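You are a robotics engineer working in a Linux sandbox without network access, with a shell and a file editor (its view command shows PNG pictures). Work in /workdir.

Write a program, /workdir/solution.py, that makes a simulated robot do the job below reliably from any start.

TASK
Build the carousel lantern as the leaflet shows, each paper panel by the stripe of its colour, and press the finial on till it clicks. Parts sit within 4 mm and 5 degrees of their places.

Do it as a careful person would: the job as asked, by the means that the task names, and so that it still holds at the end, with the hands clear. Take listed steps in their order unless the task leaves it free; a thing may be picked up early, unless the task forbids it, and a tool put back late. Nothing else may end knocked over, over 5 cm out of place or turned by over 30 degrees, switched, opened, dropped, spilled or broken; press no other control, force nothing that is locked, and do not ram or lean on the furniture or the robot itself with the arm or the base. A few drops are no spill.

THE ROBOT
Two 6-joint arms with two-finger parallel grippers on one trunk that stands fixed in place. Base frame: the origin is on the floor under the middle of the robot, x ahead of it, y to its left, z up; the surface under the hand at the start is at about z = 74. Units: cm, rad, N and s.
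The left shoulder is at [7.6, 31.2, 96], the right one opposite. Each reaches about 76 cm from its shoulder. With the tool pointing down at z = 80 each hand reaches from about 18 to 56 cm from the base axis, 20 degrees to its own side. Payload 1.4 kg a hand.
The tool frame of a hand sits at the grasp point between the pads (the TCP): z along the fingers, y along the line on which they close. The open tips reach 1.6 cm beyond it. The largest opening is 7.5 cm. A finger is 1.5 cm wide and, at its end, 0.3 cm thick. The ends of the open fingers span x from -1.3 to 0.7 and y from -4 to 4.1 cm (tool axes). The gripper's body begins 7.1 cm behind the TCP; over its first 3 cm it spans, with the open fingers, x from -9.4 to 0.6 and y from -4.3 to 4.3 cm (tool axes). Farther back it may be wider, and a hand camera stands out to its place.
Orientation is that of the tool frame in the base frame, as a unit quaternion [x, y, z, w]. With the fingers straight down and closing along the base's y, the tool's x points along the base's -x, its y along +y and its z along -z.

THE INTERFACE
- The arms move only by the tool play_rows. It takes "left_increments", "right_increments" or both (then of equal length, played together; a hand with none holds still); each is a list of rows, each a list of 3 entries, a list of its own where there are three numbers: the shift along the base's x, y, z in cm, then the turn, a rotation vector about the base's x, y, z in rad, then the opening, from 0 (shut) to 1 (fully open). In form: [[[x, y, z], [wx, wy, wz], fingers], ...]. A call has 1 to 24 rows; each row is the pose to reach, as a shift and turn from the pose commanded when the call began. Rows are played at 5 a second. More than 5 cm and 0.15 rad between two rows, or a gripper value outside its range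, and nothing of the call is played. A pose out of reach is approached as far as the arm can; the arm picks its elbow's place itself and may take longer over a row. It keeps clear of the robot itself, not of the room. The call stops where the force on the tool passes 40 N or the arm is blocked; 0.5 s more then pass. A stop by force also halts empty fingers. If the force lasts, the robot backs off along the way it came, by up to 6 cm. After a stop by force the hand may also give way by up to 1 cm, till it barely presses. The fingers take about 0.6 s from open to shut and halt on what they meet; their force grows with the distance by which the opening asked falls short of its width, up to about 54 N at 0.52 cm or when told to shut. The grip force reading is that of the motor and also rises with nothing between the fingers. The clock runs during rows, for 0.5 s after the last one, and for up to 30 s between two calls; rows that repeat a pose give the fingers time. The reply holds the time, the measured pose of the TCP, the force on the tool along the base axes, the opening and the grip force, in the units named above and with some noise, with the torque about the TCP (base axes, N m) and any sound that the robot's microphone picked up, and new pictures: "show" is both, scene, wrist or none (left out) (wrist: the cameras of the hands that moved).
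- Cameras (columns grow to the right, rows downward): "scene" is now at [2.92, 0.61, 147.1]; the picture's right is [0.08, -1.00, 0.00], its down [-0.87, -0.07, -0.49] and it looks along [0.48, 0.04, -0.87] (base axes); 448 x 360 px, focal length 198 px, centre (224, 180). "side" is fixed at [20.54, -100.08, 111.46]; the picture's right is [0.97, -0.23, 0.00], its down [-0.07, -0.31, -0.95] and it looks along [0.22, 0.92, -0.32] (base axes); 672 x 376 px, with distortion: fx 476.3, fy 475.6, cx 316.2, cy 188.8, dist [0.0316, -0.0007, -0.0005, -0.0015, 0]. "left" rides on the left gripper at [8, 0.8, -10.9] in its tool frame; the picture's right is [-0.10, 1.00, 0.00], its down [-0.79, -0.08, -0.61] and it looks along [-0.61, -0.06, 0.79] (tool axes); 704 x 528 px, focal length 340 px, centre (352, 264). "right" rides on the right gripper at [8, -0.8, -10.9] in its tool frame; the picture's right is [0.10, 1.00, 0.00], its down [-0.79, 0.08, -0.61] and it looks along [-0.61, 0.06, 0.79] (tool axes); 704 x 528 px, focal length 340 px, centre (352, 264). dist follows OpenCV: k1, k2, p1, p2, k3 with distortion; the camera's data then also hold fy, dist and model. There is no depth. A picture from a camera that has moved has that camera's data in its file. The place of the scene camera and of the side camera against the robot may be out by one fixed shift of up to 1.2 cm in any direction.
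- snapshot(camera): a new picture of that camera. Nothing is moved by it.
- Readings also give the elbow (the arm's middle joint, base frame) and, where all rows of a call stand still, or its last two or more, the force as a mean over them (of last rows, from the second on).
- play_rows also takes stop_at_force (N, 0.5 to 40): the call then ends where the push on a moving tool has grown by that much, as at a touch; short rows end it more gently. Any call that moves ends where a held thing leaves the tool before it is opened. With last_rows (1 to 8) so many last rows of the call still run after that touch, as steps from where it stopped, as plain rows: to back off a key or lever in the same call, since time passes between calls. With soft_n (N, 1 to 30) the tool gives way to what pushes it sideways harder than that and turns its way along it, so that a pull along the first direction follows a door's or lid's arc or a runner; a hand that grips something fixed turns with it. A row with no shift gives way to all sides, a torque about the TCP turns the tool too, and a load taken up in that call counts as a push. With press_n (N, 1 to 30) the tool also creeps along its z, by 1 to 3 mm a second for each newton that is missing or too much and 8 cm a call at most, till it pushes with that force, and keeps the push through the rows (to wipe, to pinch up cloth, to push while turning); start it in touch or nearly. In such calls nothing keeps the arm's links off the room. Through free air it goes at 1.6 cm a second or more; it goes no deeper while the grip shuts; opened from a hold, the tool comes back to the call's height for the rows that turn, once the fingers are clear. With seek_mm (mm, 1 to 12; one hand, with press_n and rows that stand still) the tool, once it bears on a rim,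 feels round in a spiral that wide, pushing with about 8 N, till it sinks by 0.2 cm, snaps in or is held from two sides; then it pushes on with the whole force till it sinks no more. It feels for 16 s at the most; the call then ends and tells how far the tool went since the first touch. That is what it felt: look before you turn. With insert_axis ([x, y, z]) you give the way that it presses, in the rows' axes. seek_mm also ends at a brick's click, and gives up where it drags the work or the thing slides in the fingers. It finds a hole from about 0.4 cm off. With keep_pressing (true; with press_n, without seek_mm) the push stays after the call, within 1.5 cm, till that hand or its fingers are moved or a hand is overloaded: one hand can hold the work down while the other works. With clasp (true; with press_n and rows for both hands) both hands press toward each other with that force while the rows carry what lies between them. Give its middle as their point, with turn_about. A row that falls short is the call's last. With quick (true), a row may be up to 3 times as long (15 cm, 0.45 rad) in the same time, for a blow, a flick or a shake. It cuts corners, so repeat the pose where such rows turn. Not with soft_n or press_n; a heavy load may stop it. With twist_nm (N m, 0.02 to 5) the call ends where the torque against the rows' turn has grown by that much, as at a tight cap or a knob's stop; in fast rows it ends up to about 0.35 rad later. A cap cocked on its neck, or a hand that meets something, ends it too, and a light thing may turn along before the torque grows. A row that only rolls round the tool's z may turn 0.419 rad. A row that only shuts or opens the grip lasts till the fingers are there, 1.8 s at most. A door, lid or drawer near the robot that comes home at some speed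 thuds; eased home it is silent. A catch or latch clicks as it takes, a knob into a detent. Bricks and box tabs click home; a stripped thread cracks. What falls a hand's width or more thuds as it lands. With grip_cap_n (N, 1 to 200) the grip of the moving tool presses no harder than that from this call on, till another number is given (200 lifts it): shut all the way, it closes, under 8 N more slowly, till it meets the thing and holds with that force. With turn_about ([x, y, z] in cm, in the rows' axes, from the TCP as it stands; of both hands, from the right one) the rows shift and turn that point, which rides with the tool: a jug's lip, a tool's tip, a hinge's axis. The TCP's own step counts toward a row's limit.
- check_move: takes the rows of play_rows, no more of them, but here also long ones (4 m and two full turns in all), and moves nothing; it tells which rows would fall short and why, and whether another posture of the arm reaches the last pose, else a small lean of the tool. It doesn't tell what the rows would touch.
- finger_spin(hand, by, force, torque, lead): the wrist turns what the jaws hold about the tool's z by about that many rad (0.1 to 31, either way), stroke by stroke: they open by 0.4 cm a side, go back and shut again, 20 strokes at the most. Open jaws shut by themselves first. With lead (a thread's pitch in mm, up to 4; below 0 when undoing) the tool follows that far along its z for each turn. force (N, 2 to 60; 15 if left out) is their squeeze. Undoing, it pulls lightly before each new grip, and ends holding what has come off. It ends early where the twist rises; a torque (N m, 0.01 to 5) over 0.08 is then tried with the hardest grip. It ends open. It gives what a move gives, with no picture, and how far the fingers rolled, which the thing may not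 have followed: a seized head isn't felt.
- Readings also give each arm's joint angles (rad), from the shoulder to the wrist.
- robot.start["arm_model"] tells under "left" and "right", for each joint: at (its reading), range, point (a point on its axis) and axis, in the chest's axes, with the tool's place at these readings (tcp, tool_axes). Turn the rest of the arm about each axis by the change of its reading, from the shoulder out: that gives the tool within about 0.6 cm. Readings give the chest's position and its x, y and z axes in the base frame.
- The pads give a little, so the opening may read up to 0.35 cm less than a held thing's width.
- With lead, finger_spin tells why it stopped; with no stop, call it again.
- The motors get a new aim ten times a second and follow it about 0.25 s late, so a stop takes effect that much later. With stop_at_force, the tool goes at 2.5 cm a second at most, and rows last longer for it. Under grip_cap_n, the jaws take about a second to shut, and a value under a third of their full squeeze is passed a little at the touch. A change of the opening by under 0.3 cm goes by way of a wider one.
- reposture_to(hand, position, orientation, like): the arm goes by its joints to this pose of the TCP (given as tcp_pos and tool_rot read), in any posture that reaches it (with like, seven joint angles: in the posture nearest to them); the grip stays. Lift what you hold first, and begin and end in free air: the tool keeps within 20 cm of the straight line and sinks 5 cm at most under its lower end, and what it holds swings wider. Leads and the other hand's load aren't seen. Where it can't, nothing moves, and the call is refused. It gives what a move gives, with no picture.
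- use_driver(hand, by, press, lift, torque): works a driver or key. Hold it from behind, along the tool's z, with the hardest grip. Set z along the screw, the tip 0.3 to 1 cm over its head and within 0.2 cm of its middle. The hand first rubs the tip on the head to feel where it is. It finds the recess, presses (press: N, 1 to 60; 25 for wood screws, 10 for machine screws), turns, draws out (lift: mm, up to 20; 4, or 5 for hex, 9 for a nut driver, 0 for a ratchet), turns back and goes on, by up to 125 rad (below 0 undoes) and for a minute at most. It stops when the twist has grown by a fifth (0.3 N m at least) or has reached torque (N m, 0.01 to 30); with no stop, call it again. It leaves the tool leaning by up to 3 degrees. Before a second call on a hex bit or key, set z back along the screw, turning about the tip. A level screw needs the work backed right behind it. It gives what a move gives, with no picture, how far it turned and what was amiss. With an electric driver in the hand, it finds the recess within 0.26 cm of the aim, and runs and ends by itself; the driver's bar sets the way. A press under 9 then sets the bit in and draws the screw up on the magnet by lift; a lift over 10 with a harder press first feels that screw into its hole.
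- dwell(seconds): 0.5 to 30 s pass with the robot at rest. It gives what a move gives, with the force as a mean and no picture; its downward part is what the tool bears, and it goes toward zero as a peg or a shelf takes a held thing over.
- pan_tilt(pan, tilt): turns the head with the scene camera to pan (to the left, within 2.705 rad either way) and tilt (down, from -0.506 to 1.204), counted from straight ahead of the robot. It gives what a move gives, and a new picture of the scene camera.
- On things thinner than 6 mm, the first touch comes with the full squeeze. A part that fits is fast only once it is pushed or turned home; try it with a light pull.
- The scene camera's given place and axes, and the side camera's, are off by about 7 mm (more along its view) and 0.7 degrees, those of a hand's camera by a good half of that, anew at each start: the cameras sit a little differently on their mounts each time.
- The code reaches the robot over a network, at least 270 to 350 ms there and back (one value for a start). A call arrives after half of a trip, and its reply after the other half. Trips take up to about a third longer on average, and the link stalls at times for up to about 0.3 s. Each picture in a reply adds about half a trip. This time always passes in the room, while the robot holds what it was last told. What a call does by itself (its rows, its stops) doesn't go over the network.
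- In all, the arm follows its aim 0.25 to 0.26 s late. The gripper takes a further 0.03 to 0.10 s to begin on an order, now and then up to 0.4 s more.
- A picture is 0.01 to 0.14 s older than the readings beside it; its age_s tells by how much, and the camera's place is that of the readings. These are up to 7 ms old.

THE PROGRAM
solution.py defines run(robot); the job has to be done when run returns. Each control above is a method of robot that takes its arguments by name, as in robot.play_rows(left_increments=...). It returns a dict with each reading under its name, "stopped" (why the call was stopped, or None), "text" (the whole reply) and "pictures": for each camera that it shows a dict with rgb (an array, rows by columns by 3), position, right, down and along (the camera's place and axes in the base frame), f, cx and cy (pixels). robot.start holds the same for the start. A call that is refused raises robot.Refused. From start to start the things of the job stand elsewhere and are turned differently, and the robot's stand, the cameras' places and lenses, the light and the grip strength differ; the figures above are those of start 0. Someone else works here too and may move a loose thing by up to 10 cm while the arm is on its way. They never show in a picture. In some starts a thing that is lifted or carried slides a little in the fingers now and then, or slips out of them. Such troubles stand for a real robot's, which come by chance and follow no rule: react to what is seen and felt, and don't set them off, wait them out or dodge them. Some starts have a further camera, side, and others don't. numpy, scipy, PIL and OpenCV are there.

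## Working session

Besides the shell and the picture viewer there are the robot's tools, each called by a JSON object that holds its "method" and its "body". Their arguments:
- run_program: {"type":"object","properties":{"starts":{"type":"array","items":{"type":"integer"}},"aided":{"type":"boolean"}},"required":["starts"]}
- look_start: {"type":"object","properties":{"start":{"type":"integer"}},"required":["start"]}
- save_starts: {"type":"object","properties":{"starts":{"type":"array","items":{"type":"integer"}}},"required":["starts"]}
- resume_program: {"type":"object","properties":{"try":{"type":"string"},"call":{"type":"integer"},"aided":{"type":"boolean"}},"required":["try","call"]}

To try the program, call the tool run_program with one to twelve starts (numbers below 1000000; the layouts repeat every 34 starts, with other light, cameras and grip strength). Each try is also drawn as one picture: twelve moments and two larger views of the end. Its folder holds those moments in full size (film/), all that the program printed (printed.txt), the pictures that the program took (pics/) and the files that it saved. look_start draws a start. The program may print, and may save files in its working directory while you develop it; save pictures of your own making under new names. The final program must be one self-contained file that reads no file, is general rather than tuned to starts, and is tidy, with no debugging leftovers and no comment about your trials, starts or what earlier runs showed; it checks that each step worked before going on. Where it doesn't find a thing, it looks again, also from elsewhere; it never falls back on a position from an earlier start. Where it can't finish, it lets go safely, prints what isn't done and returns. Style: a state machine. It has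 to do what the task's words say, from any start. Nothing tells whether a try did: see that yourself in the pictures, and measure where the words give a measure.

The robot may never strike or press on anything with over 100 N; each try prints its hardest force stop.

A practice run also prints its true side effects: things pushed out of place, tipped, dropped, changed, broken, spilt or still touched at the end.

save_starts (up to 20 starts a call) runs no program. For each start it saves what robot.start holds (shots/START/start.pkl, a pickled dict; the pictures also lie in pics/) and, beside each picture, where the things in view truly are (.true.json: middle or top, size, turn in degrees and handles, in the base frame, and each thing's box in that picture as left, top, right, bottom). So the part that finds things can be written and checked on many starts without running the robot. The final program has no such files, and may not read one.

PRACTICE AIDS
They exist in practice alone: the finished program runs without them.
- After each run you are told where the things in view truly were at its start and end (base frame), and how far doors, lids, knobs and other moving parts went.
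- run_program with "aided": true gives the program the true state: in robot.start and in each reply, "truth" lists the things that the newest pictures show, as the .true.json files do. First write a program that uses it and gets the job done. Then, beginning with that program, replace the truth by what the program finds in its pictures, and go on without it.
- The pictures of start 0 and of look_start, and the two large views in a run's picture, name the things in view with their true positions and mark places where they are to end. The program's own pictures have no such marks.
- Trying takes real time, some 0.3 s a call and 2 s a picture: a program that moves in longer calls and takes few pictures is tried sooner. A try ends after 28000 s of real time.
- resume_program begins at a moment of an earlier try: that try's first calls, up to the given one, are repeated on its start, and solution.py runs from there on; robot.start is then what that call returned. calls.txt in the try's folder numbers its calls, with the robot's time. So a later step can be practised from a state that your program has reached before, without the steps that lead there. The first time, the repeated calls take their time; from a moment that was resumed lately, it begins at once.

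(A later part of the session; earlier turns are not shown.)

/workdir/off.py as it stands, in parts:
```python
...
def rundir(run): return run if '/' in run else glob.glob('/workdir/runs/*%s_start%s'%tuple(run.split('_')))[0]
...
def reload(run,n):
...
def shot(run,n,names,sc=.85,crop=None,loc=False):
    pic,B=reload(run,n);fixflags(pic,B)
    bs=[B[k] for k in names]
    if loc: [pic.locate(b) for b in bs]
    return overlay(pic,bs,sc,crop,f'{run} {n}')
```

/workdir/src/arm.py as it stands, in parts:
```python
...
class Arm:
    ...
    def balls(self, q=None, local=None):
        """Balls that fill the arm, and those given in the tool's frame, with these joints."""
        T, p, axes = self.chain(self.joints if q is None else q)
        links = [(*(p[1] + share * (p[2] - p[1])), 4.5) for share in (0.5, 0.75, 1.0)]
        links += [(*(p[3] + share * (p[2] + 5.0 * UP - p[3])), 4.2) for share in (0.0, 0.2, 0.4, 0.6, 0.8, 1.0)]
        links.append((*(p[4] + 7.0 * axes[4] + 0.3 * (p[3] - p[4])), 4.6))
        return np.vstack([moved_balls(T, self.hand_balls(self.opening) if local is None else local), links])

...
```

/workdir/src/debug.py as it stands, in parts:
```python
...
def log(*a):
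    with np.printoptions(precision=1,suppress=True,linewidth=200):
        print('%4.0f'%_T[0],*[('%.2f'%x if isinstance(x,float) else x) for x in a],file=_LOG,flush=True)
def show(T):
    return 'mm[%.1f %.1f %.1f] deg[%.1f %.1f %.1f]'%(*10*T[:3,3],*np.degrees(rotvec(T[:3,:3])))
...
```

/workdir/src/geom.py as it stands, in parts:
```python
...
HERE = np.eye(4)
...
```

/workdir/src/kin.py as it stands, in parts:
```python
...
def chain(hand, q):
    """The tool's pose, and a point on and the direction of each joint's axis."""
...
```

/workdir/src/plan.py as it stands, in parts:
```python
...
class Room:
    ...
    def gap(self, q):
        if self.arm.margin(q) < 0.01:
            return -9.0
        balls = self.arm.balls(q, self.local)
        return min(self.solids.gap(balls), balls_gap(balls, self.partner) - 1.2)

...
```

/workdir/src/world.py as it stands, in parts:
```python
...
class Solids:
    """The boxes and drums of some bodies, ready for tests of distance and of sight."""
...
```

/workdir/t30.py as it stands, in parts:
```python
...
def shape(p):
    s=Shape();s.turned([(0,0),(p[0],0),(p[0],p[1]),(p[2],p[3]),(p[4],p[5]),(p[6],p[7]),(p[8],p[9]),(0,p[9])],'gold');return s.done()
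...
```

```bash
cd /workdir && cat src/plan.py; sed -n '/def trunk_shape/,$p' src/shapes.py; cat src/kin.py
```

```text
# ---------------------------------------------------------------- keeping clear of things

SAFE = 1.3
BACK_OFF = 4.0


def backed_off(tool, by=BACK_OFF):
    return tool @ pose((0, 0, -by))


def shape_balls(shape):
    """Balls that roughly fill a shape's solids."""
    rows = []
    for *centre, hx, hy, hz, is_round in shape.solids:
        half = np.array([hx, hy, hz])
        radius = max(half.min(), 0.2)
        spans = np.maximum(half - radius, 0.0)
        steps = [np.linspace(-s, s, int(math.ceil(2 * s / max(1.4 * radius, 1.2) - 0.01)) + 1) for s in spans]
        points = np.array(list(itertools.product(*steps)))
        if is_round:
            points[:, :2] *= np.minimum(1.0, spans[0] / (np.hypot(*points[:, :2].T) + 1e-9))[:, None]
        rows.append(np.column_stack([points + centre, np.full(len(points), radius)]))
    return np.vstack(rows)


def balls_gap(a, b):
    return float((cdist(a[:, :3], b[:, :3]) - a[:, 3:] - b[:, 3]).min(initial=99.0))


class Room:
    """The room that one arm has, with a given opening of its grip and what it carries."""

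    def __init__(self, arm, opening=None, load=None, ignore=(), partner=None):
        self.arm = arm
        things = [b for b in arm.world.things() if not any(b.rides_on(node) for node in (arm, *ignore))]
        self.solids = Solids([(b.shape, b.pose()) for b in things])
        self.local = arm.hand_balls(arm.opening if opening is None else opening)
        self.local[:, 3] += np.clip(-0.07 * self.local[:, 2], 0.0, 0.5)
        if load is not None:
            self.local = np.vstack([self.local, moved_balls(load[1], shape_balls(load[0]))])
        self.partner = arm.rig.other(arm).balls() if partner is None else partner

    @classmethod
    def now(cls, arm, **options):
        return cls(arm, load=None if arm.held is None else (arm.held.shape, arm.held.local), **options)

    def gap(self, q):
        if self.arm.margin(q) < 0.01:
            return -9.0
        balls = self.arm.balls(q, self.local)
        return min(self.solids.gap(balls), balls_gap(balls, self.partner) - 1.2)

    def gap_at(self, *tools):
        return min(self.gap(self.arm.joints_for(T)) for T in tools)

    def way_out(self, tool):
        """A pose straight behind this one where the hand has room, or as much as it gets."""
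        best, best_gap = backed_off(tool), -8.0
        for by in np.arange(BACK_OFF, 13.0):
            gap = self.gap_at(backed_off(tool, by))
            if gap > best_gap + 0.15:
                best, best_gap = backed_off(tool, by), gap
            if gap > SAFE + 0.2 or gap < best_gap - 0.3:
                break
        return best

    @staticmethod
    def span(a, b):
        """At most how far anything on the arm travels between two postures."""
        return float(np.linalg.norm((b - a) * [55, 55, 50, 36, 30, 16]))

    def is_free(self, a, b, ends):
        length, done = self.span(a, b), 0.0
        while done < length:
            q = a + (b - a) * done / length
            need = min([SAFE] + [gap - 0.2 + 0.04 * self.span(q, end) for end, gap in ends])
            gap = self.gap(q)
            if gap < need:
                return False
            done += max(1.0, gap - 0.5)
        return True

    def route(self, start, goal):
        """Postures to go by in straight joint moves (two random trees that meet), or None."""
        ends = [(q, min(self.gap(q), SAFE)) for q in (start, goal)]
        if self.is_free(start, goal, ends):
            return [start, goal]
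        trees = [[[start]], [[goal]]]
        for attempt in range(500):
            grown, waiting = trees[attempt % 2], trees[1 - attempt % 2]
            if attempt < 6:
                branch = grown[0]
                T = self.arm.tool_at(branch[0])
                q = self.arm.joints_for(shifted(T, (5 * UP, -6 * T[:3, 2], 10 * UP)[attempt // 2]))
            else:
                branch = grown[RANDOM.integers(len(grown))]
                q = branch[-1] + RANDOM.normal(size=6) * [0.2, 0.2, 0.25, 0.3, 0.25, 0.4] * RANDOM.uniform(0.2, 1.3)
            if self.gap(q) > min(SAFE, ends[attempt % 2][1]) and self.is_free(branch[-1], q, ends):
                grown.append(branch + [q])
                for far in sorted(waiting, key=lambda b: self.span(b[-1], q))[:3]:
                    if self.is_free(q, far[-1], ends):
                        way = grown[-1] + far[::-1]
                        return self.shortened(way[::-1] if attempt % 2 else way, ends)
        return None

    def shortened(self, way, ends):
        for _ in range(3):
            k = 1
            while k < len(way) - 1:
                nearer = (way[k - 1] + 2 * way[k] + way[k + 1]) / 4
                if self.is_free(way[k - 1], way[k + 1], ends):
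                    del way[k]
                    continue
                if self.is_free(way[k - 1], nearer, ends) and self.is_free(nearer, way[k + 1], ends):
                    way[k] = nearer
                k += 1
        return way

    def paced(self, way):
        """A point for each row along a route: slower near things, at corners and at the ends."""
        path = []
        for a, b in zip(way, way[1:]):
            A, B = self.arm.tool_at(a), self.arm.tool_at(b)
            length = max(distance(A, B), 0.6 * self.span(a, b), 32 * angle(A, B), 1e-3)
            done = 0.0
            while done < length:
                room = self.gap(a + (b - a) * done / length)
                done += min(4.3, 1.2 + 1.2 * max(room, 0.0), 1.5 + done, 0.8 + 0.55 * (length - done))
                path.append(a + (b - a) * min(done / length, 1.0))
        return path


def ray_of(azimuth, slant):
    return np.array([math.sin(slant) * math.cos(azimuth), math.sin(slant) * math.sin(azimuth), -math.cos(slant)])


def viewpoint(hand, target, reach, azimuth, slant, offside, swivel):
    """The tool pose whose camera sees the target from this far, this much below and beside the fingers' direction."""
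    R = down(azimuth + swivel, slant - offside)
    return pose(target - reach * ray_of(azimuth, slant) - R @ camera_mount(hand)[:3, 3], R)


def strain(arm, q, least=0.055):
    """A cost for postures near the joints' ends or with the arm stretched out."""
    margin = arm.margin(q)
    return math.inf if margin < least else 6.0 * max(0.0, 0.3 - margin) ** 2 / 0.09


def share_in_sight(arm, q, points, solids, partner):
    """The share of these points that the arm's camera would see from this posture."""
    camera = arm.tool_at(q) @ arm.camera.local
    seen, eye = apply(inv(camera), points), camera[:3, 3]
    balls = np.vstack([arm.balls(q), partner])
    balls = balls[np.linalg.norm(balls[:, :3] - eye, axis=1) > balls[:, 3] + 2.5]
    framed = (np.abs(seen[:, :2]) < seen[:, 2:] * [0.95, 0.7]).all(1)
    return float(np.mean(framed & ~balls_hide(balls, points, eye, 0.4) & ~solids.hide(points, eye, 0.0)))


def views(arm, target, reach, wish, swivels):
    """Postures that turn the camera to a target, each with its cost, the cheapest first."""
    options = []
    for azimuth, slant in itertools.product(np.arange(-180, 180, 15) * DEGREE, np.arange(12, 85, 9) * DEGREE):
        price = wish(azimuth, slant)
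        for scale, offside, swivel in itertools.product((0.85, 1.0, 1.2, 1.45, 1.8), (8, 22, 36), swivels * int(price < 12)):
            q = arm.joints_for(viewpoint(arm.hand, target, scale * reach, azimuth, slant, offside * DEGREE, swivel))
            cost = price + strain(arm, q) + 3 * abs(math.log(scale)) + 2.0 * abs(swivel)
            if cost < math.inf:
                options.append((cost + 0.01 * Room.span(q, arm.joints), q))
    return sorted(options, key=lambda option: option[0])


def best_view(arm, points, reach, wish, through=(), partner=None, lowest=TABLE_Z):
    """A free posture from which the camera sees these points; `wish` prices its azimuth and slant."""
    room = Room.now(arm, partner=partner)
    solids = Solids([(b.shape, b.pose()) for b in arm.world.things() if b not in through])
    best, least = None, math.inf
    for swivels in ([0.0], [-0.5, 0.5], [-0.9, 0.9]):
        for cost, q in views(arm, points.mean(0), reach, wish, swivels) if least > 5.0 else ():
            if cost >= least:
                break
            if arm.tool_at(q)[2, 3] > lowest and room.gap(q) > SAFE + 0.4:
                cost += 12 * (1 - share_in_sight(arm, q, points, solids, room.partner))
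                if cost < least:
                    best, least = q, cost
    return best


def liking(azimuth=None, slant=45 * DEGREE, weight=1.0):
    """A wish for views from about this direction."""
    def price(a, s):
        off = 0.0 if azimuth is None else wrap(a - azimuth)
        return weight * (np.square(off / 0.5) + np.square((s - slant) / 0.3))
    return price


def across(bearing):
    """A wish for a low view at right angles to a bearing; of two as good, chance picks one."""
    whim = RANDOM.uniform(0.0, 2 * math.pi)

    def price(a, s):
        return 4.0 * math.cos(a - bearing) ** 2 + np.square((s - 60 * DEGREE) / 0.3) + 0.3 * math.cos(3 * a + whim)
    return price


def unlike(rays, slant=35 * DEGREE):
    """A wish for a view that is not along any of these rays."""
    def price(a, s):
        return np.square((s - slant) / 0.5) + sum(6.0 * math.exp(8.0 * (ray @ ray_of(a, s) - 1.0)) for ray in rays)
    return price
def trunk_shape():
    """The robot's trunk, and the level in front of it that the hands stay above."""
    s = Shape()
    s.box((17, -110, 60), (110, 110, TABLE_Z - 0.2))
    s.box((-10, -47, 79.2), (16.9, 47, 87.4))
    s.box((-3, -3, 86), (3, 3, 135))
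    for y in (-30, 30):
        s.drum(4.5, 86, 100, (6, y))
    return s.done()


# ---------------------------------------------------------------- arm kinematics
# Joints, alike for both arms: heading, shoulder, elbow, wrist pitch, wrist swing, roll.

HANDS = ("left", "right")
SIDE = {"left": 1.0, "right": -1.0}
UPPER_ARM, FOREARM, FOREARM_BEND = 26.4, math.hypot(24.5, 6.0), math.atan2(6.0, 24.5)
WRIST_LINK = 7.395
TCP_FROM_WRIST = np.array([4.4, 0.0, 16.63])
JOINT_LOW = np.array([-2.5, -1.535, 0.24, -1.535, -1.535, -2.059])
JOINT_HIGH = np.array([2.5, 2.059, 3.054, 1.535, 1.535, 2.059])
FLIP = np.diag([-1.0, 1.0, -1.0])


def other(hand):
    return "left" if hand == "right" else "right"


def shoulder(hand):
    return np.array([6.0, 30.0 * SIDE[hand], 96.0])


def joints_from_reading(hand, angles):
    s = SIDE[hand]
    return np.array([-s * angles[0], angles[1], angles[3], angles[4],
                     s * (angles[5] - math.pi / 2), s * angles[6]])


def chain(hand, q):
    """The tool's pose, and a point on and the direction of each joint's axis."""
    ch, sh = math.cos(q[0]), math.sin(q[0])
    ahead, across = np.array([ch, sh, 0.0]), np.array([-sh, ch, 0.0])
    p0 = shoulder(hand)
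    p1 = p0 + 2.0 * ahead
    p2 = p1 + UPPER_ARM * (math.sin(q[1]) * ahead + math.cos(q[1]) * UP)
    a = q[1] + q[2] - FOREARM_BEND
    p3 = p2 + FOREARM * (math.sin(a) * ahead + math.cos(a) * UP)
    a = q[1] + q[2] + q[3] - math.pi
    swing_axis = math.cos(a) * ahead - math.sin(a) * UP
    link = math.sin(a) * ahead + math.cos(a) * UP
    p4 = p3 - WRIST_LINK * link
    c, s = math.cos(q[4]), math.sin(q[4])
    side, back = c * across + s * link, c * link - s * across
    c, s = math.cos(q[5]), math.sin(q[5])
    R = np.array([-c * swing_axis - s * side, c * side - s * swing_axis, -back]).T
    return (pose(p4 + R @ TCP_FROM_WRIST, R), np.array([p0, p1, p2, p3, p4, p4]),
            np.array([UP, across, across, across, swing_axis, back]))


def forward(hand, q):
    return chain(hand, q)[0]


def jacobian(hand, q):
    T, points, axes = chain(hand, q)
    return np.vstack([np.cross(axes, T[:3, 3] - points).T, axes.T])


def inverse(hand, T):
    """The elbow-up joints for a tool pose, or None beyond the arm's length."""
    R = T[:3, :3]
    w = T[:3, 3] - R @ TCP_FROM_WRIST - shoulder(hand)
    heading = math.atan2(w[1], w[0])
    ch, sh = math.cos(heading), math.sin(heading)
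    M = np.array([[ch, sh, 0.0], [-sh, ch, 0.0], [0.0, 0.0, 1.0]]) @ R @ FLIP
    pitch = math.atan2(M[0, 2], M[2, 2])
    swing = -math.asin(min(1.0, max(-1.0, M[1, 2])))
    roll = math.atan2(M[1, 0], M[1, 1])
    r = math.hypot(w[0], w[1]) - 2.0 + WRIST_LINK * math.sin(pitch)
    z = w[2] + WRIST_LINK * math.cos(pitch)
    c = (r * r + z * z - UPPER_ARM ** 2 - FOREARM ** 2) / (2 * UPPER_ARM * FOREARM)
    if abs(c) >= 1.0:
        return None
    bend = math.acos(c)
    lift = math.atan2(r, z) - math.atan2(FOREARM * math.sin(bend), UPPER_ARM + FOREARM * c)
    elbow = bend + FOREARM_BEND
    return np.array([heading, lift, elbow, wrap(pitch + math.pi - lift - elbow), swing, roll])


def joint_margin(q):
    """How far (rad) the nearest joint is from its end, or the elbow from being stretched."""
    room = np.minimum(q - JOINT_LOW, JOINT_HIGH - q)
    room[2] = min(0.5 * (q[2] - JOINT_LOW[2] - 0.15), JOINT_HIGH[2] - q[2])
    return float(room.min())


def camera_mount(hand):
    """The nominal pose of a hand's camera in its tool frame."""
    s = SIDE[hand]
    R = np.array([[-0.0975 * s, 0.9952, 0.0], [-0.7871, -0.077 * s, -0.612], [-0.6091, -0.0597 * s, 0.7908]]).T
    return pose([8.0, 0.78 * s, -10.9], Rotation.from_matrix(R).as_matrix())
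```

```bash
cd /workdir && ls runs/015_start20 | grep -v pkl; sed -n 18,40p runs/015_start20/calls.txt | cut -c1-300; grep -h -E "NOTE.*(out of reach|stopped)" runs/015_start*/log.txt runs/014_start*/log.txt | cut -c1-240 | grep -v "row 1: the arm would meet the robot"
```

```text
calls.txt
film
film.png
log.txt
pics
printed.txt
solution.py
18 61.1 s snapshot
19 65.7 s play_rows
20 69.9 s play_rows
21 70.3 s snapshot
22 75.0 s play_rows
23 80.4 s play_rows
24 80.8 s snapshot
25 85.0 s play_rows
26 86.0 s reposture_to
27 87.9 s play_rows
28 89.0 s reposture_to
29 90.8 s play_rows
30 91.9 s reposture_to
31 93.8 s play_rows
32 94.9 s reposture_to
33 96.7 s play_rows
34 97.8 s reposture_to
35 99.8 s play_rows
36 100.9 s reposture_to
37 103.0 s play_rows
38 104.0 s reposture_to
39 106.0 s play_rows
40 107.0 s reposture_to
1514 NOTE call 851 play_rows ['left hand out of reach, approached as far as the arm can: row 1 (row 1: the arm would meet the other arm; short by 0.4 cm and 0.035 rad)'] None
1518 NOTE call 854 play_rows ['right hand out of reach, approached as far as the arm can: row 1 (row 1: the arm would meet the other arm; short by 1.6 cm and 0.052 rad)'] None
1519 NOTE call 856 play_rows ['right hand out of reach, approached as far as the arm can: row 1 (row 1: the arm would meet the other arm; short by 0.6 cm and 0.035 rad)'] None
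1520 NOTE call 858 play_rows ['right hand out of reach, approached as far as the arm can: row 1 (row 1: the arm would meet the other arm; short by 0.5 cm and 0.035 rad)'] None
  75 NOTE call 22 play_rows ["left hand out of reach, approached as far as the arm can: row 10 (row 10: the arm would meet the robot's body; short by 0.3 cm and 0.0 rad)"] None
 262 NOTE call 113 play_rows ['stops so far: 1, the hardest at 40 N', 'stopped in row 5 (left hand): the force on the tool passed its limit at 40 N (the readings are from after the stop); the commanded pose is now the measured one'] stopped
1195 NOTE call 652 play_rows ["right hand out of reach, approached as far as the arm can: row 1 (row 1: the arm can't take that pose from this posture; short by 1.2 cm and 0.0 rad)", 'stops so far: 1, the hardest at 40 N'] None
1914 NOTE call 911 play_rows ['stopped in row 13 (right hand): the held thing left the tool; the commanded pose is now the measured one'] stopped in row 13 (right hand): the held thing left the tool; the commanded pose is now the measured o
2007 NOTE call 943 play_rows ["left hand out of reach, approached as far as the arm can: row 17 (row 17: the arm can't take that pose from this posture; short by 0.4 cm and 0.017 rad)"] None
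 852 NOTE call 498 play_rows ["right hand out of reach, approached as far as the arm can: row 20 (row 20: the arm would meet the robot's body; short by 0.8 cm and 0.105 rad)"] None
1196 NOTE call 715 play_rows ["left hand out of reach, approached as far as the arm can: row 1 (row 1: the arm can't take that pose from this posture; short by 0.0 cm and 0.052 rad)"] None
```

```bash
cd /workdir && export OMP_NUM_THREADS=1 OPENBLAS_NUM_THREADS=1 && sed -n 108,148p runs/015_start20/log.txt | cut -c1-200 | grep -v guess; cat > t44.py <<'E'
exec(open('off.py').read())
import re
def npic(run,t):
    for l in open(rundir(run)+'/log.txt'):
        if ' PIC ' in l and float(l.split()[0])>=t: return int(l.split()[2])
def body(run,t,hand):
    pic,B=reload(run,npic(run,t));a=B[hand];T,p,ax=a.chain(a.joints)
    print(run,hand,'read',a.read,'aim',a.aim,'tool',show(T),'z',T[:3,2],'x',T[:3,0]);print(p.round(1))
    S=Solids([(B['trunk'].shape,HERE)]);bl=a.balls();g=np.array([S.gap(b[None]) for b in bl]);k=np.argsort(g)[:4];print(len(bl),k,g[k],bl[k])
    return pic,B
if __name__=='__main__':
    body('015_20',76,'left')
E
python t44.py; grep -l "robot's body" runs/014_start*/log.txt
```

```text
  70     see rack 0.94 chi 2 len 2419 sh 0.84 far 2.0 mm[-0.8 0.9 1.4] deg[0.1 0.0 0.1]
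  70     see tray 0.86 chi 4 len 274 sh 0.11 far 0.9 mm[-0.2 -0.0 0.1] deg[-0.0 -0.0 -0.0]
  70       try [26.6 25.  74. ] 0.00 0.90 0.14
  70     FOUND tea light 2 0.90 -0.14 False mm[251.7 256.1 740.0] deg[0.0 0.0 -0.8]
  70     see carousel 0.94 chi 1 len 47 sh 0.28 far 0.4 mm[-0.1 0.0 0.0] deg[-0.0 -0.0 0.0]
  70   order ['green', 'red', 'blue', 'yellow'] [[0.6 0.  0.  0. ]
 [0.  1.  0.  0. ]
 [0.  0.  0.8 0. ]
 [0.  0.  0.  0.1]]
  70 == CHOOSE None cpu 21.40
  70 == FIND tea light 1 cpu 21.40
  70 find tea light 2 [25.2 25.6 74.9]
  70   path left 2 gap 1.71 from 1.37
  75 NOTE call 22 play_rows ["left hand out of reach, approached as far as the arm can: row 10 (row 10: the arm would meet the robot's body; short by 0.3 cm and 0.0 rad)"] None
  75 TROUBLE Trouble('the left arm was stopped on its way')
  75 == RECOVER tea light 1 cpu 22.10
  75 == CHOOSE tea light 1 cpu 22.11
  75 == FIND tea light 1 cpu 22.11
  75 find finial [ 24.9 -30.5  75.7]
  75   path right 2 gap 2.47 from 3.45
  80   PIC 9 right call 25
  80     see base 0.96 chi 0 len 1184 sh 0.87 far 1.7 mm[0.5 -3.6 -0.1] deg[-0.4 -0.0 -0.0]
  80     see rack 0.91 chi 3 len 1438 sh 0.70 far 0.7 mm[-0.4 -0.3 0.3] deg[0.0 0.0 0.0]
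  80     see tray 0.76 chi 7 len 485 sh 0.16 far 0.8 mm[0.3 0.7 -0.3] deg[0.0 0.0 0.0]
  80     see tea light 1 1.00 chi 1 len 112 sh 0.73 far 0.5 mm[-0.2 -0.0 0.0] deg[0.0 0.0 -0.3]
  80     see tea light 2 0.94 chi 0 len 53 sh 1.00 far 0.2 mm[-0.0 0.0 -0.1] deg[0.0 -0.0 -0.0]
  80     see carousel 0.86 chi 2 len 233 sh 0.38 far 0.6 mm[-0.0 0.0 0.1] deg[-0.1 0.1 -0.0]
  80       try [ 25.  -30.2  74. ] 0.00 0.60 0.04
  80     FOUND finial 0.60 -0.04 True mm[248.8 -305.1 740.0] deg[-0.0 -0.0 -5.0]
  80 == CHOOSE tea light 1 cpu 25.43
  80 == FIND tea light 1 cpu 25.43
  80 find tea light 2 [25.2 25.6 74.9]
  80   path left 2 gap 1.72 from 2.24
  85 NOTE call 26 play_rows ["left hand out of reach, approached as far as the arm can: row 1 (row 1: the arm would meet the robot's body; short by 0.5 cm and 0.052 rad)"] None
  86 TROUBLE Trouble('the left arm was stopped on its way')
015_20 left read [-0.227 -0.198  2.524  0.638 -0.017  0.251] aim [-0.229 -0.198  2.523  0.652 -0.018  0.248] tool mm[239.2 247.1 850.8] deg[1.2 172.6 0.0] z [ 0.128 -0.001 -0.992] x [-0.992  0.014 -0.128]
[[  7.1  29.5  96. ]
 [  9.1  29.   96. ]
 [  4.   30.3 121.9]
 [ 25.3  24.9 109.5]
 [ 26.2  24.7 102.1]
 [ 26.2  24.7 102.1]]
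178 [167 168  42  47] [2.731 4.478 5.919 5.923] [[ 14.138  25.642  96.115   2.   ]
 [  6.526  29.665 108.978   4.5  ]
 [ 23.51   20.262  87.75    0.7  ]
 [ 23.613  20.009  88.872   0.95 ]]
runs/014_start1/log.txt
```

View /workdir/runs/015_start20/film.png

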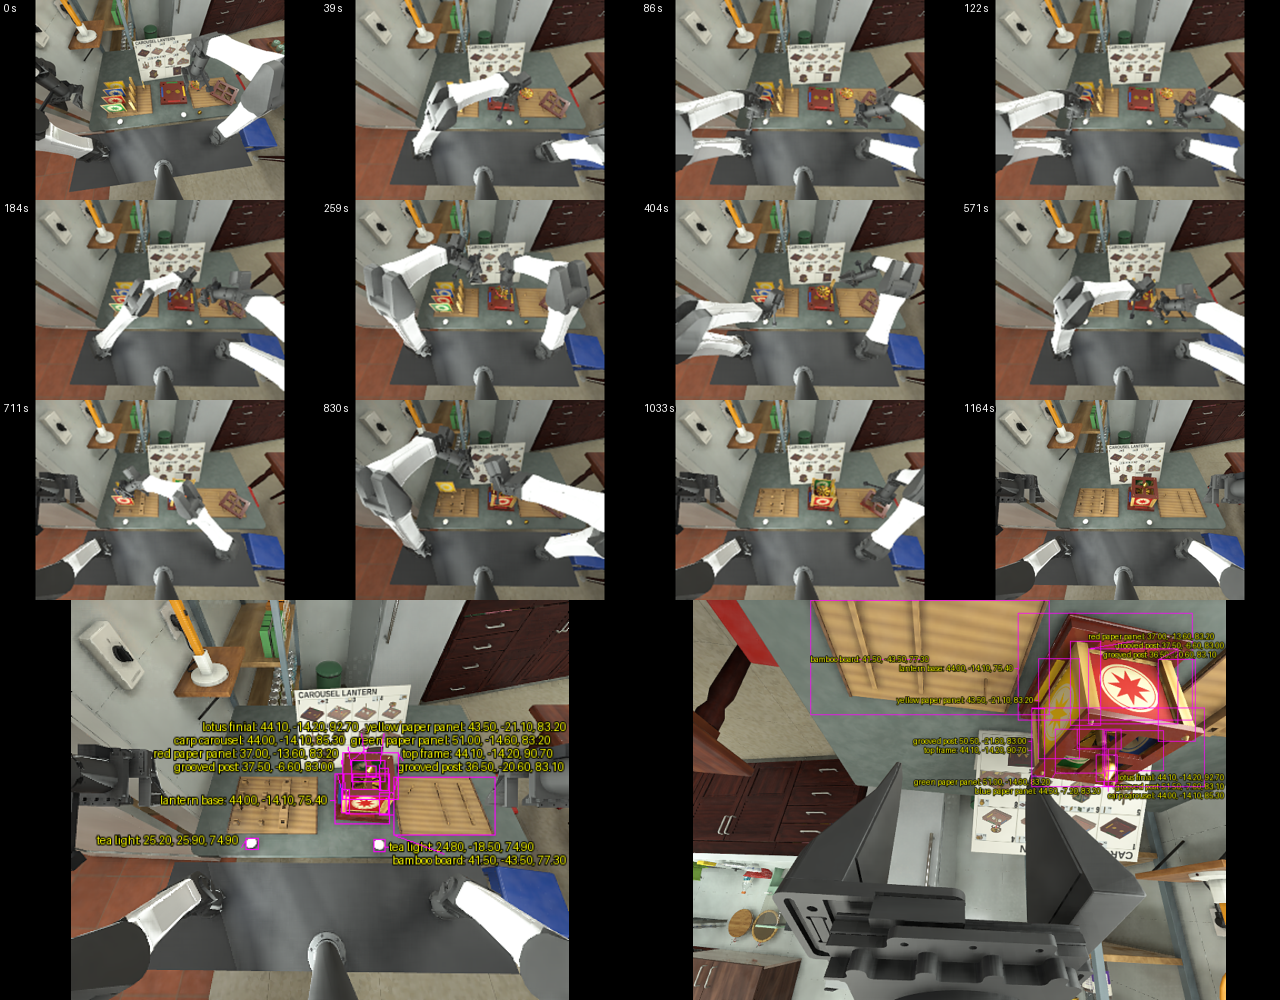

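```bash
cd /workdir && awk '$1>=1030 && $1<=1345' runs/015_start15/log.txt | grep -v -E "guess|try |nudge|see (tray|top|finial|rack)|slide " | cut -c1-190 | head -170
```

```text
1030   PIC 265 right call 589
1030     see base 0.87 chi 2 len 1351 sh 0.46 far 0.6 mm[-0.0 0.0 0.0] deg[0.0 -0.0 0.0]
1030     see blue panel 0.97 chi 1 len 635 sh 0.81 far 1.0 mm[-0.4 -0.4 -1.7] deg[-0.1 0.2 -0.0]
1030   PIC 266 left call 590
1030     see base 0.89 chi 8 len 817 sh 0.23 far 1.9 mm[-0.3 1.7 -0.8] deg[0.1 0.1 0.1]
1030     see blue panel 0.79 chi 4 len 379 sh 0.39 far 0.4 mm[0.0 0.0 -0.0] deg[-0.0 -0.0 -0.0]
1030 >> SEAT blue panel mm[-1.1 -1.2 85.0] deg[-0.6 0.6 0.1] 0.17 8.57 [ 5.6 -6.6  2.4]
1030 == SEAT blue panel cpu 174.71
1034   PIC 267 right call 592
1034     see base 0.84 chi 1 len 1309 sh 0.45 far 0.4 mm[-0.0 -0.0 -0.0] deg[0.0 -0.0 0.0]
1034     see blue panel 0.89 chi 0 len 416 sh 0.58 far 0.5 mm[-0.7 -0.5 -0.5] deg[-0.1 0.1 -0.0]
1034   PIC 268 left call 593
1034     see base 0.91 chi 1 len 800 sh 0.25 far 1.2 mm[0.1 1.0 -0.6] deg[0.0 0.1 0.1]
1034     see blue panel 0.76 chi 79 len 402 sh 0.36 far 2.2 mm[1.2 -1.1 -0.5] deg[-0.6 -0.4 -0.5]
1034 >> SEAT blue panel mm[0.6 -2.1 54.8] deg[-0.9 -0.3 -0.2] 0.23 5.59 [ 3.5 -3.6 -0.1]
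1034 == SEAT blue panel cpu 175.22
1038   PIC 269 right call 595
1038     see base 0.83 chi 8 len 1248 sh 0.43 far 0.5 mm[0.2 -0.2 -0.0] deg[-0.0 -0.0 -0.0]
1038     see blue panel 0.85 chi 3 len 290 sh 0.43 far 1.4 mm[-2.4 2.1 0.3] deg[0.6 0.2 0.5]
1038   PIC 270 left call 596
1038     see base 0.89 chi 10 len 816 sh 0.30 far 3.0 mm[0.3 2.8 -1.5] deg[0.3 0.1 0.1]
1038     see blue panel 0.85 chi 5 len 316 sh 0.23 far 1.3 mm[-0.0 -0.2 -0.2] deg[-0.1 0.1 -0.1]
1038 >> SEAT blue panel mm[0.9 0.3 25.7] deg[0.1 -0.1 0.7] 0.17 2.57 [ 1.9 -0.4  2.2]
1038 == SEAT blue panel cpu 175.56
1042   PIC 271 right call 598
1042     see base 0.84 chi 8 len 1258 sh 0.43 far 0.4 mm[0.2 -0.1 0.0] deg[-0.0 -0.0 -0.0]
1042     see blue panel 0.89 chi 1 len 188 sh 0.30 far 1.4 mm[-2.9 0.1 -0.8] deg[-0.0 0.3 0.3]
1042   PIC 272 left call 599
1042     see base 0.90 chi 5 len 557 sh 0.27 far 2.2 mm[0.8 3.0 -1.2] deg[0.3 0.1 0.2]
1042 >> SEAT blue panel mm[0.7 -1.5 -0.1] deg[-0.1 -0.0 0.0] 0.16 0.01 [ 0.2 -0.3  3. ]
1042 == RELEASE blue panel cpu 175.89
1048 == CHECK blue panel cpu 175.91
1048   PIC 273 left call 603
1048     see base 0.81 chi 1 len 1122 sh 0.39 far 1.2 mm[0.1 -0.1 1.0] deg[-0.0 -0.1 -0.0]
1048     see blue panel 0.82 chi 0 len 212 sh 0.26 far 0.9 mm[-0.6 0.0 0.3] deg[0.2 0.0 0.6]
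1048   PIC 274 right call 604
1048     see base 0.83 chi 4 len 1313 sh 0.48 far 0.5 mm[0.1 -0.1 -0.0] deg[-0.0 -0.0 -0.0]
1048     see blue panel 0.90 chi 1 len 219 sh 0.37 far 1.1 mm[-0.3 -0.4 -0.6] deg[-0.4 0.2 -0.1]
1048 >> CHECK blue panel [True, True] mm[0.2 -1.2 0.4] deg[-0.2 0.1 0.5]
1048 == CHOOSE blue panel cpu 176.30
1048 pick yellow panel 21.93 left
1048 == TAKE yellow panel cpu 176.83
1052   path left 2 gap 2.63 from 1.88
1055   PIC 275 left call 607
1058   PIC 276 left call 609
1058     see yellow panel 0.77 chi 1 len 678 sh 0.75 far 1.5 mm[-0.3 -0.2 -0.1] deg[-0.1 2.2 0.3]
1058 TROUBLE Trouble('the hand does not get to the yellow panel')
1058 == RECOVER yellow panel cpu 177.22
1058 == CHOOSE yellow panel cpu 177.22
1058 pick yellow panel inf []
1058 == MAKE_WAY yellow panel cpu 177.26
1078   path left 3 gap 1.81 from 3.40
1080   PIC 277 left call 612
1084   PIC 278 left call 614
1088   PIC 279 left call 616
1091 set mm[-0.8 -0.4 -0.1] deg[-0.6 -0.2 -0.1]
1093 grip rack's bar 3.16 49.80
1100   PIC 280 left call 622
1100 dragged rack mm[5.4 -7.7 0.0] deg[-0.0 -0.0 -0.5] [ 7.6 -2.3 -3.1]
1103   PIC 281 left call 624
1103 dragged rack mm[-1.0 0.5 0.0] deg[-0.0 -0.0 -0.1] [ 7.4 -2.6 -2.4]
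1108   PIC 282 left call 628
1108 == CHOOSE yellow panel cpu 196.43
1108 pick yellow panel 6.82 left
1108 == TAKE yellow panel cpu 196.65
1111   path left 4 gap 1.63 from 2.83
1113   PIC 283 left call 631
1118   PIC 284 left call 633
1118     see yellow panel 0.85 chi 10 len 210 sh 0.56 far 0.9 mm[-1.1 -0.4 -0.0] deg[0.0 -0.0 -0.2]
1122   PIC 285 left call 635
1122     see yellow panel 0.73 chi 22 len 285 sh 0.45 far 1.3 mm[0.5 -0.4 -0.0] deg[0.1 0.1 -0.2]
1127 set mm[0.4 0.5 -0.4] deg[-0.2 0.3 -0.2]
1128 grip yellow panel 0.31 50.20
1128   PIC 286 left call 640
1128     see yellow panel 0.72 chi 0 len 215 sh 0.32 far 0.7 mm[-0.2 -0.5 0.3] deg[-0.2 0.3 -0.5]
1132   PIC 287 left call 642
1132     see yellow panel 0.81 chi 2 len 170 sh 0.32 far 1.8 mm[0.8 5.3 -1.4] deg[2.4 -0.2 -0.8]
1132 held mm[-0.5 0.8 -0.6] deg[-0.9 2.5 -0.3]
1132 == BRING yellow panel cpu 197.54
1132 way 4.49 4.49 1 slack 1.00
1132   path right 2 gap 3.66 from 4.68
1136   path left 3 gap 0.19 from 0.88
1141   PIC 288 left call 645
1143   PIC 289 left call 647
1143     see yellow panel 0.83 chi 2 len 216 sh 0.33 far 1.2 mm[-0.4 -1.8 -0.2] deg[-0.7 0.1 0.5]
1143   path right 2 gap 4.08 from 3.64
1154   PIC 290 right call 649
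1154     see base 0.83 chi 1 len 1593 sh 0.74 far 0.4 mm[-0.1 -0.4 -0.3] deg[-0.0 0.0 -0.0]
1154     see yellow panel 0.91 chi 14 len 909 sh 0.94 far 1.6 mm[0.6 -3.9 0.7] deg[-1.8 0.0 0.2]
1154   PIC 291 left call 650
1154     see yellow panel 0.89 chi 4 len 186 sh 0.31 far 0.7 mm[-0.1 0.2 -0.1] deg[0.0 -0.0 0.0]
1154 == FIT yellow panel cpu 204.55
1157   PIC 292 right call 652
1157     see base 0.82 chi 2 len 1549 sh 0.71 far 0.7 mm[0.1 -0.1 0.0] deg[-0.0 -0.0 -0.0]
1157     see yellow panel 0.86 chi 4 len 904 sh 0.93 far 1.2 mm[-1.0 1.0 -0.4] deg[-0.1 0.1 0.2]
1157   PIC 293 left call 653
1157     see yellow panel 0.87 chi 11 len 206 sh 0.32 far 1.1 mm[-0.0 0.2 -0.3] deg[-0.0 -0.0 -0.1]
1157   vague 0.62
1157   path right 2 gap 4.50 from 4.09
1168   PIC 294 right call 655
1168     see base 0.85 chi 3 len 1066 sh 0.35 far 0.9 mm[-1.1 -0.1 -0.4] deg[0.1 0.2 -0.1]
1168     see yellow panel 0.78 chi 3 len 733 sh 0.90 far 0.7 mm[0.2 0.0 -0.7] deg[-0.1 0.0 -0.0]
1168   PIC 295 left call 656
1168     see yellow panel 0.82 chi 7 len 209 sh 0.32 far 0.9 mm[-0.1 0.0 -0.0] deg[-0.0 -0.0 0.0]
1168   vague again 0.61
1168   lined [3.8 0.3 5.2] [ 0.6 -0.9 -0.1]
1176   PIC 296 right call 661
1176     see base 0.86 chi 3 len 1076 sh 0.35 far 0.6 mm[0.2 -0.1 0.1] deg[-0.0 -0.0 0.0]
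1176     see yellow panel 0.90 chi 5 len 744 sh 0.92 far 0.9 mm[0.0 -0.4 0.4] deg[-0.1 0.0 -0.0]
1176   PIC 297 left call 662
1176     see yellow panel 0.79 chi 4 len 196 sh 0.31 far 0.7 mm[-0.0 -0.1 -0.1] deg[-0.0 -0.0 0.0]
1176   vague 0.61
1176   lined [-0.4  1.1 -0.1] [ 0.4  1.  -0.2]
1182   PIC 298 right call 666
1182     see base 0.87 chi 1 len 1073 sh 0.35 far 0.8 mm[0.0 0.1 0.1] deg[0.0 -0.0 0.0]
1182     see yellow panel 0.91 chi 5 len 741 sh 0.92 far 1.2 mm[-0.1 0.4 0.5] deg[0.0 -0.0 0.1]
1182   PIC 299 left call 667
1182     see yellow panel 0.74 chi 63 len 195 sh 0.32 far 1.0 mm[0.5 1.5 -0.7] deg[0.7 -0.0 -0.0]
1182   vague 1.69
1182   lined [-0.9 -1.3  1. ] [-0.3  0.7 -0.5]
1192   PIC 300 right call 673
1192     see base 0.86 chi 4 len 1051 sh 0.34 far 0.9 mm[-0.4 0.1 -0.0] deg[0.0 0.0 0.0]
1192     see yellow panel 0.89 chi 2 len 738 sh 0.91 far 1.2 mm[0.1 -1.6 2.6] deg[-0.6 -0.0 0.2]
1192   PIC 301 left call 674
1192     see yellow panel 0.75 chi 55 len 204 sh 0.31 far 1.4 mm[-0.7 -2.5 0.3] deg[-1.2 0.1 -0.0]
1192 >> FIT plain yellow panel mm[2.3 -2.4 1.4] deg[-1.9 -0.2 0.4] [ 0.4 13.4]
1194 == FIT yellow panel cpu 213.71
1196   PIC 302 right call 677
1196     see base 0.80 chi 5 len 1065 sh 0.35 far 1.1 mm[-0.0 -0.2 0.1] deg[0.0 0.0 -0.0]
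1196     see yellow panel 0.85 chi 1 len 724 sh 0.91 far 0.9 mm[-0.3 2.8 -1.5] deg[1.2 0.2 0.3]
1196   PIC 303 left call 678
1196     see yellow panel 0.84 chi 5 len 211 sh 0.32 far 1.4 mm[0.5 -0.0 0.3] deg[-0.1 -0.3 -0.4]
1196   vague 0.65
1196   path right 2 gap 4.26 from 4.39
1207   PIC 304 right call 680
1207     see base 0.84 chi 4 len 1119 sh 0.36 far 1.1 mm[-0.8 0.4 -0.1] deg[0.0 0.1 0.0]
1207     see yellow panel 0.86 chi 2 len 726 sh 0.91 far 0.8 mm[-0.2 -0.2 -0.1] deg[0.0 0.1 0.1]
1207   PIC 305 left call 681
1207     see yellow panel 0.84 chi 11 len 192 sh 0.32 far 1.1 mm[-0.1 0.2 -0.4] deg[0.0 0.0 -0.1]
1207   vague again 0.59
1207   lined [ 2.4 -3.3  6. ] [-0.7 -0.9 -0. ]
1212   PIC 306 right call 685
1212     see base 0.86 chi 1 len 1146 sh 0.37 far 0.8 mm[0.0 0.3 0.1] deg[-0.0 -0.0 0.1]
1212     see yellow panel 0.89 chi 2 len 746 sh 0.92 far 1.2 mm[0.9 -0.1 0.4] deg[-0.0 -0.1 -0.0]
1212   PIC 307 left call 686
1212     see yellow panel 0.83 chi 1 len 201 sh 0.32 far 0.4 mm[0.1 -0.0 -0.0] deg[-0.0 -0.0 -0.0]
1212   vague 0.63
1212   lined [-1.8  0.2 -0.2] [-0.1  0.7 -0. ]
1221   PIC 308 right call 692
1221     see base 0.84 chi 1 len 1127 sh 0.37 far 0.6 mm[0.1 -0.3 -0.1] deg[-0.0 -0.0 -0.0]
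1221     see yellow panel 0.84 chi 1 len 739 sh 0.91 far 0.6 mm[-0.2 0.3 0.0] deg[0.0 0.0 0.1]
1221   PIC 309 left call 693
1221     see yellow panel 0.73 chi 77 len 219 sh 0.34 far 1.3 mm[0.3 2.0 -0.4] deg[0.9 0.1 -0.1]
1221   vague 1.30
1221   lined [ 1.9 -1.5  4.4] [-0.7 -0.7 -0.4]
1232   PIC 310 right call 699
1232     see base 0.82 chi 66 len 1064 sh 0.34 far 2.2 mm[-0.3 -1.0 0.2] deg[-0.0 -0.1 -0.7]
1232     see yellow panel 0.84 chi 6 len 724 sh 0.86 far 1.2 mm[0.4 -2.0 1.6] deg[-0.8 -0.1 0.2]
1232   PIC 311 left call 700
1232     see yellow panel 0.86 chi 36 len 213 sh 0.32 far 1.4 mm[0.1 0.6 0.6] deg[0.3 -0.3 -0.1]
1232 >> FIT rock yellow panel mm[-2.1 -0.3 -15.0] deg[-1.4 2.2 0.7] [ 0.3 11.7]
1232 == SEAT yellow panel cpu 223.80
1236   PIC 312 right call 702
1236     see base 0.74 chi 156 len 944 sh 0.30 far 1.7 mm[-2.8 -3.1 0.5] deg[-0.0 -0.1 -0.8]
1236     see yellow panel 0.82 chi 1 len 611 sh 0.72 far 1.0 mm[-0.9 -1.7 -2.2] deg[-0.5 0.2 0.1]
1236   PIC 313 left call 703
1236     see yellow panel 0.87 chi 18 len 239 sh 0.28 far 1.6 mm[0.6 0.9 -0.1] deg[0.1 -0.3 -0.0]
1236 >> SEAT yellow panel mm[-6.5 2.0 77.7] deg[-1.0 0.7 1.0] 0.79 7.89 [ 5.7 -9.7  1.8]
1236 TROUBLE Trouble('the yellow panel sticks on its way down')
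1236 == RECOVER yellow panel cpu 224.47
```

```bash
cd /workdir && export OMP_NUM_THREADS=1 OPENBLAS_NUM_THREADS=1 && cat viz.py && cat > sh.py <<'E'
# python sh.py run names(comma) n n n ... -> /tmp/o.png
exec(open('off.py').read())
log=lambda *a:None
run=sys.argv[1];names=[n for n in sys.argv[2].split(',') if n];ims=[shot(run,int(n),names,sc=float(os.environ.get('SC',.85))) for n in sys.argv[3:]]
h=max(i.shape[0] for i in ims);w=max(i.shape[1] for i in ims);ims=[np.pad(i,((0,h-i.shape[0]),(0,w-i.shape[1]),(0,0))) for i in ims]
c=int(os.environ.get('C',2))
while len(ims)%c: ims.append(0*ims[0])
cv2.imwrite('/tmp/o.png',np.vstack([np.hstack(ims[k:k+c]) for k in range(0,len(ims),c)]))
E
python sh.py 015_15 "yellow panel" 298 299 310 311
```

```text
def overlay(pic,bodies,sc=2,crop=None,text='',flip=True):
    im=cv2.resize((np.clip(pic.rgb[:,:,::-1],0,1)*255).astype(np.uint8),None,fx=sc,fy=sc,interpolation=cv2.INTER_CUBIC)
    U=[]
    for b in bodies:
        o=pic.outline(b,inv(pic.camera.pose())@b.pose())
        if len(o.uv)==0: continue
        o.match(.7);U.append(o.uv)
        for (u,v),m,s,w,st in zip((o.uv+.5)*sc,o.miss,o.sure,o.weight,o.step):
            c=(255,255,255) if w<.5*min(st,5) else (255,255,0) if abs(m)<.9 and s>.5 else (255,0,255)
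            im[int(v):int(v)+(2 if sc>2 else 1),int(u):int(u)+2]=c
    if isinstance(crop,str):
        if U: U=np.vstack(U);lo=np.maximum(U.min(0)-15,0).astype(int);hi=(U.max(0)+15).astype(int);crop=(*lo,*hi)
        else: crop=None
    if crop is not None: im=im[int(crop[1]*sc):int(crop[3]*sc),int(crop[0]*sc):int(crop[2]*sc)]
    if flip: im=im[::-1,::-1]
    im=np.ascontiguousarray(im);cv2.putText(im,text,(3,12),0,.45,(0,255,255),1)
    return im
def tile(ims,out='/workdir/v/a.png',W=1800):
    rows=[[]];w=0
    for i in ims:
        if i.size==0: continue
        if w+i.shape[1]>W and rows[-1]: rows.append([]);w=0
        rows[-1].append(i);w+=i.shape[1]
    R=[]
    for r in rows:
        H=max(i.shape[0] for i in r);R.append(np.hstack([cv2.copyMakeBorder(i,0,H-i.shape[0],0,2,0) for i in r]))
    W=max(r.shape[1] for r in R);cv2.imwrite(out,np.vstack([cv2.copyMakeBorder(r,0,2,0,W-r.shape[1],0) for r in R]))
def zoom(pic,P,half,sc,bodies=(),text=''):
    uv=pic.project(apply(inv(pic.camera.pose()),np.array(P)));hx,hy=(half,half) if np.isscalar(half) else half
    uv=np.clip(uv,0,pic.size);c=(max(int(uv[0]-hx),0),max(int(uv[1]-hy),0),int(uv[0]+hx),int(uv[1]+hy));return overlay(pic,bodies,sc,c,text,pic.camera.name!='scene camera')
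```

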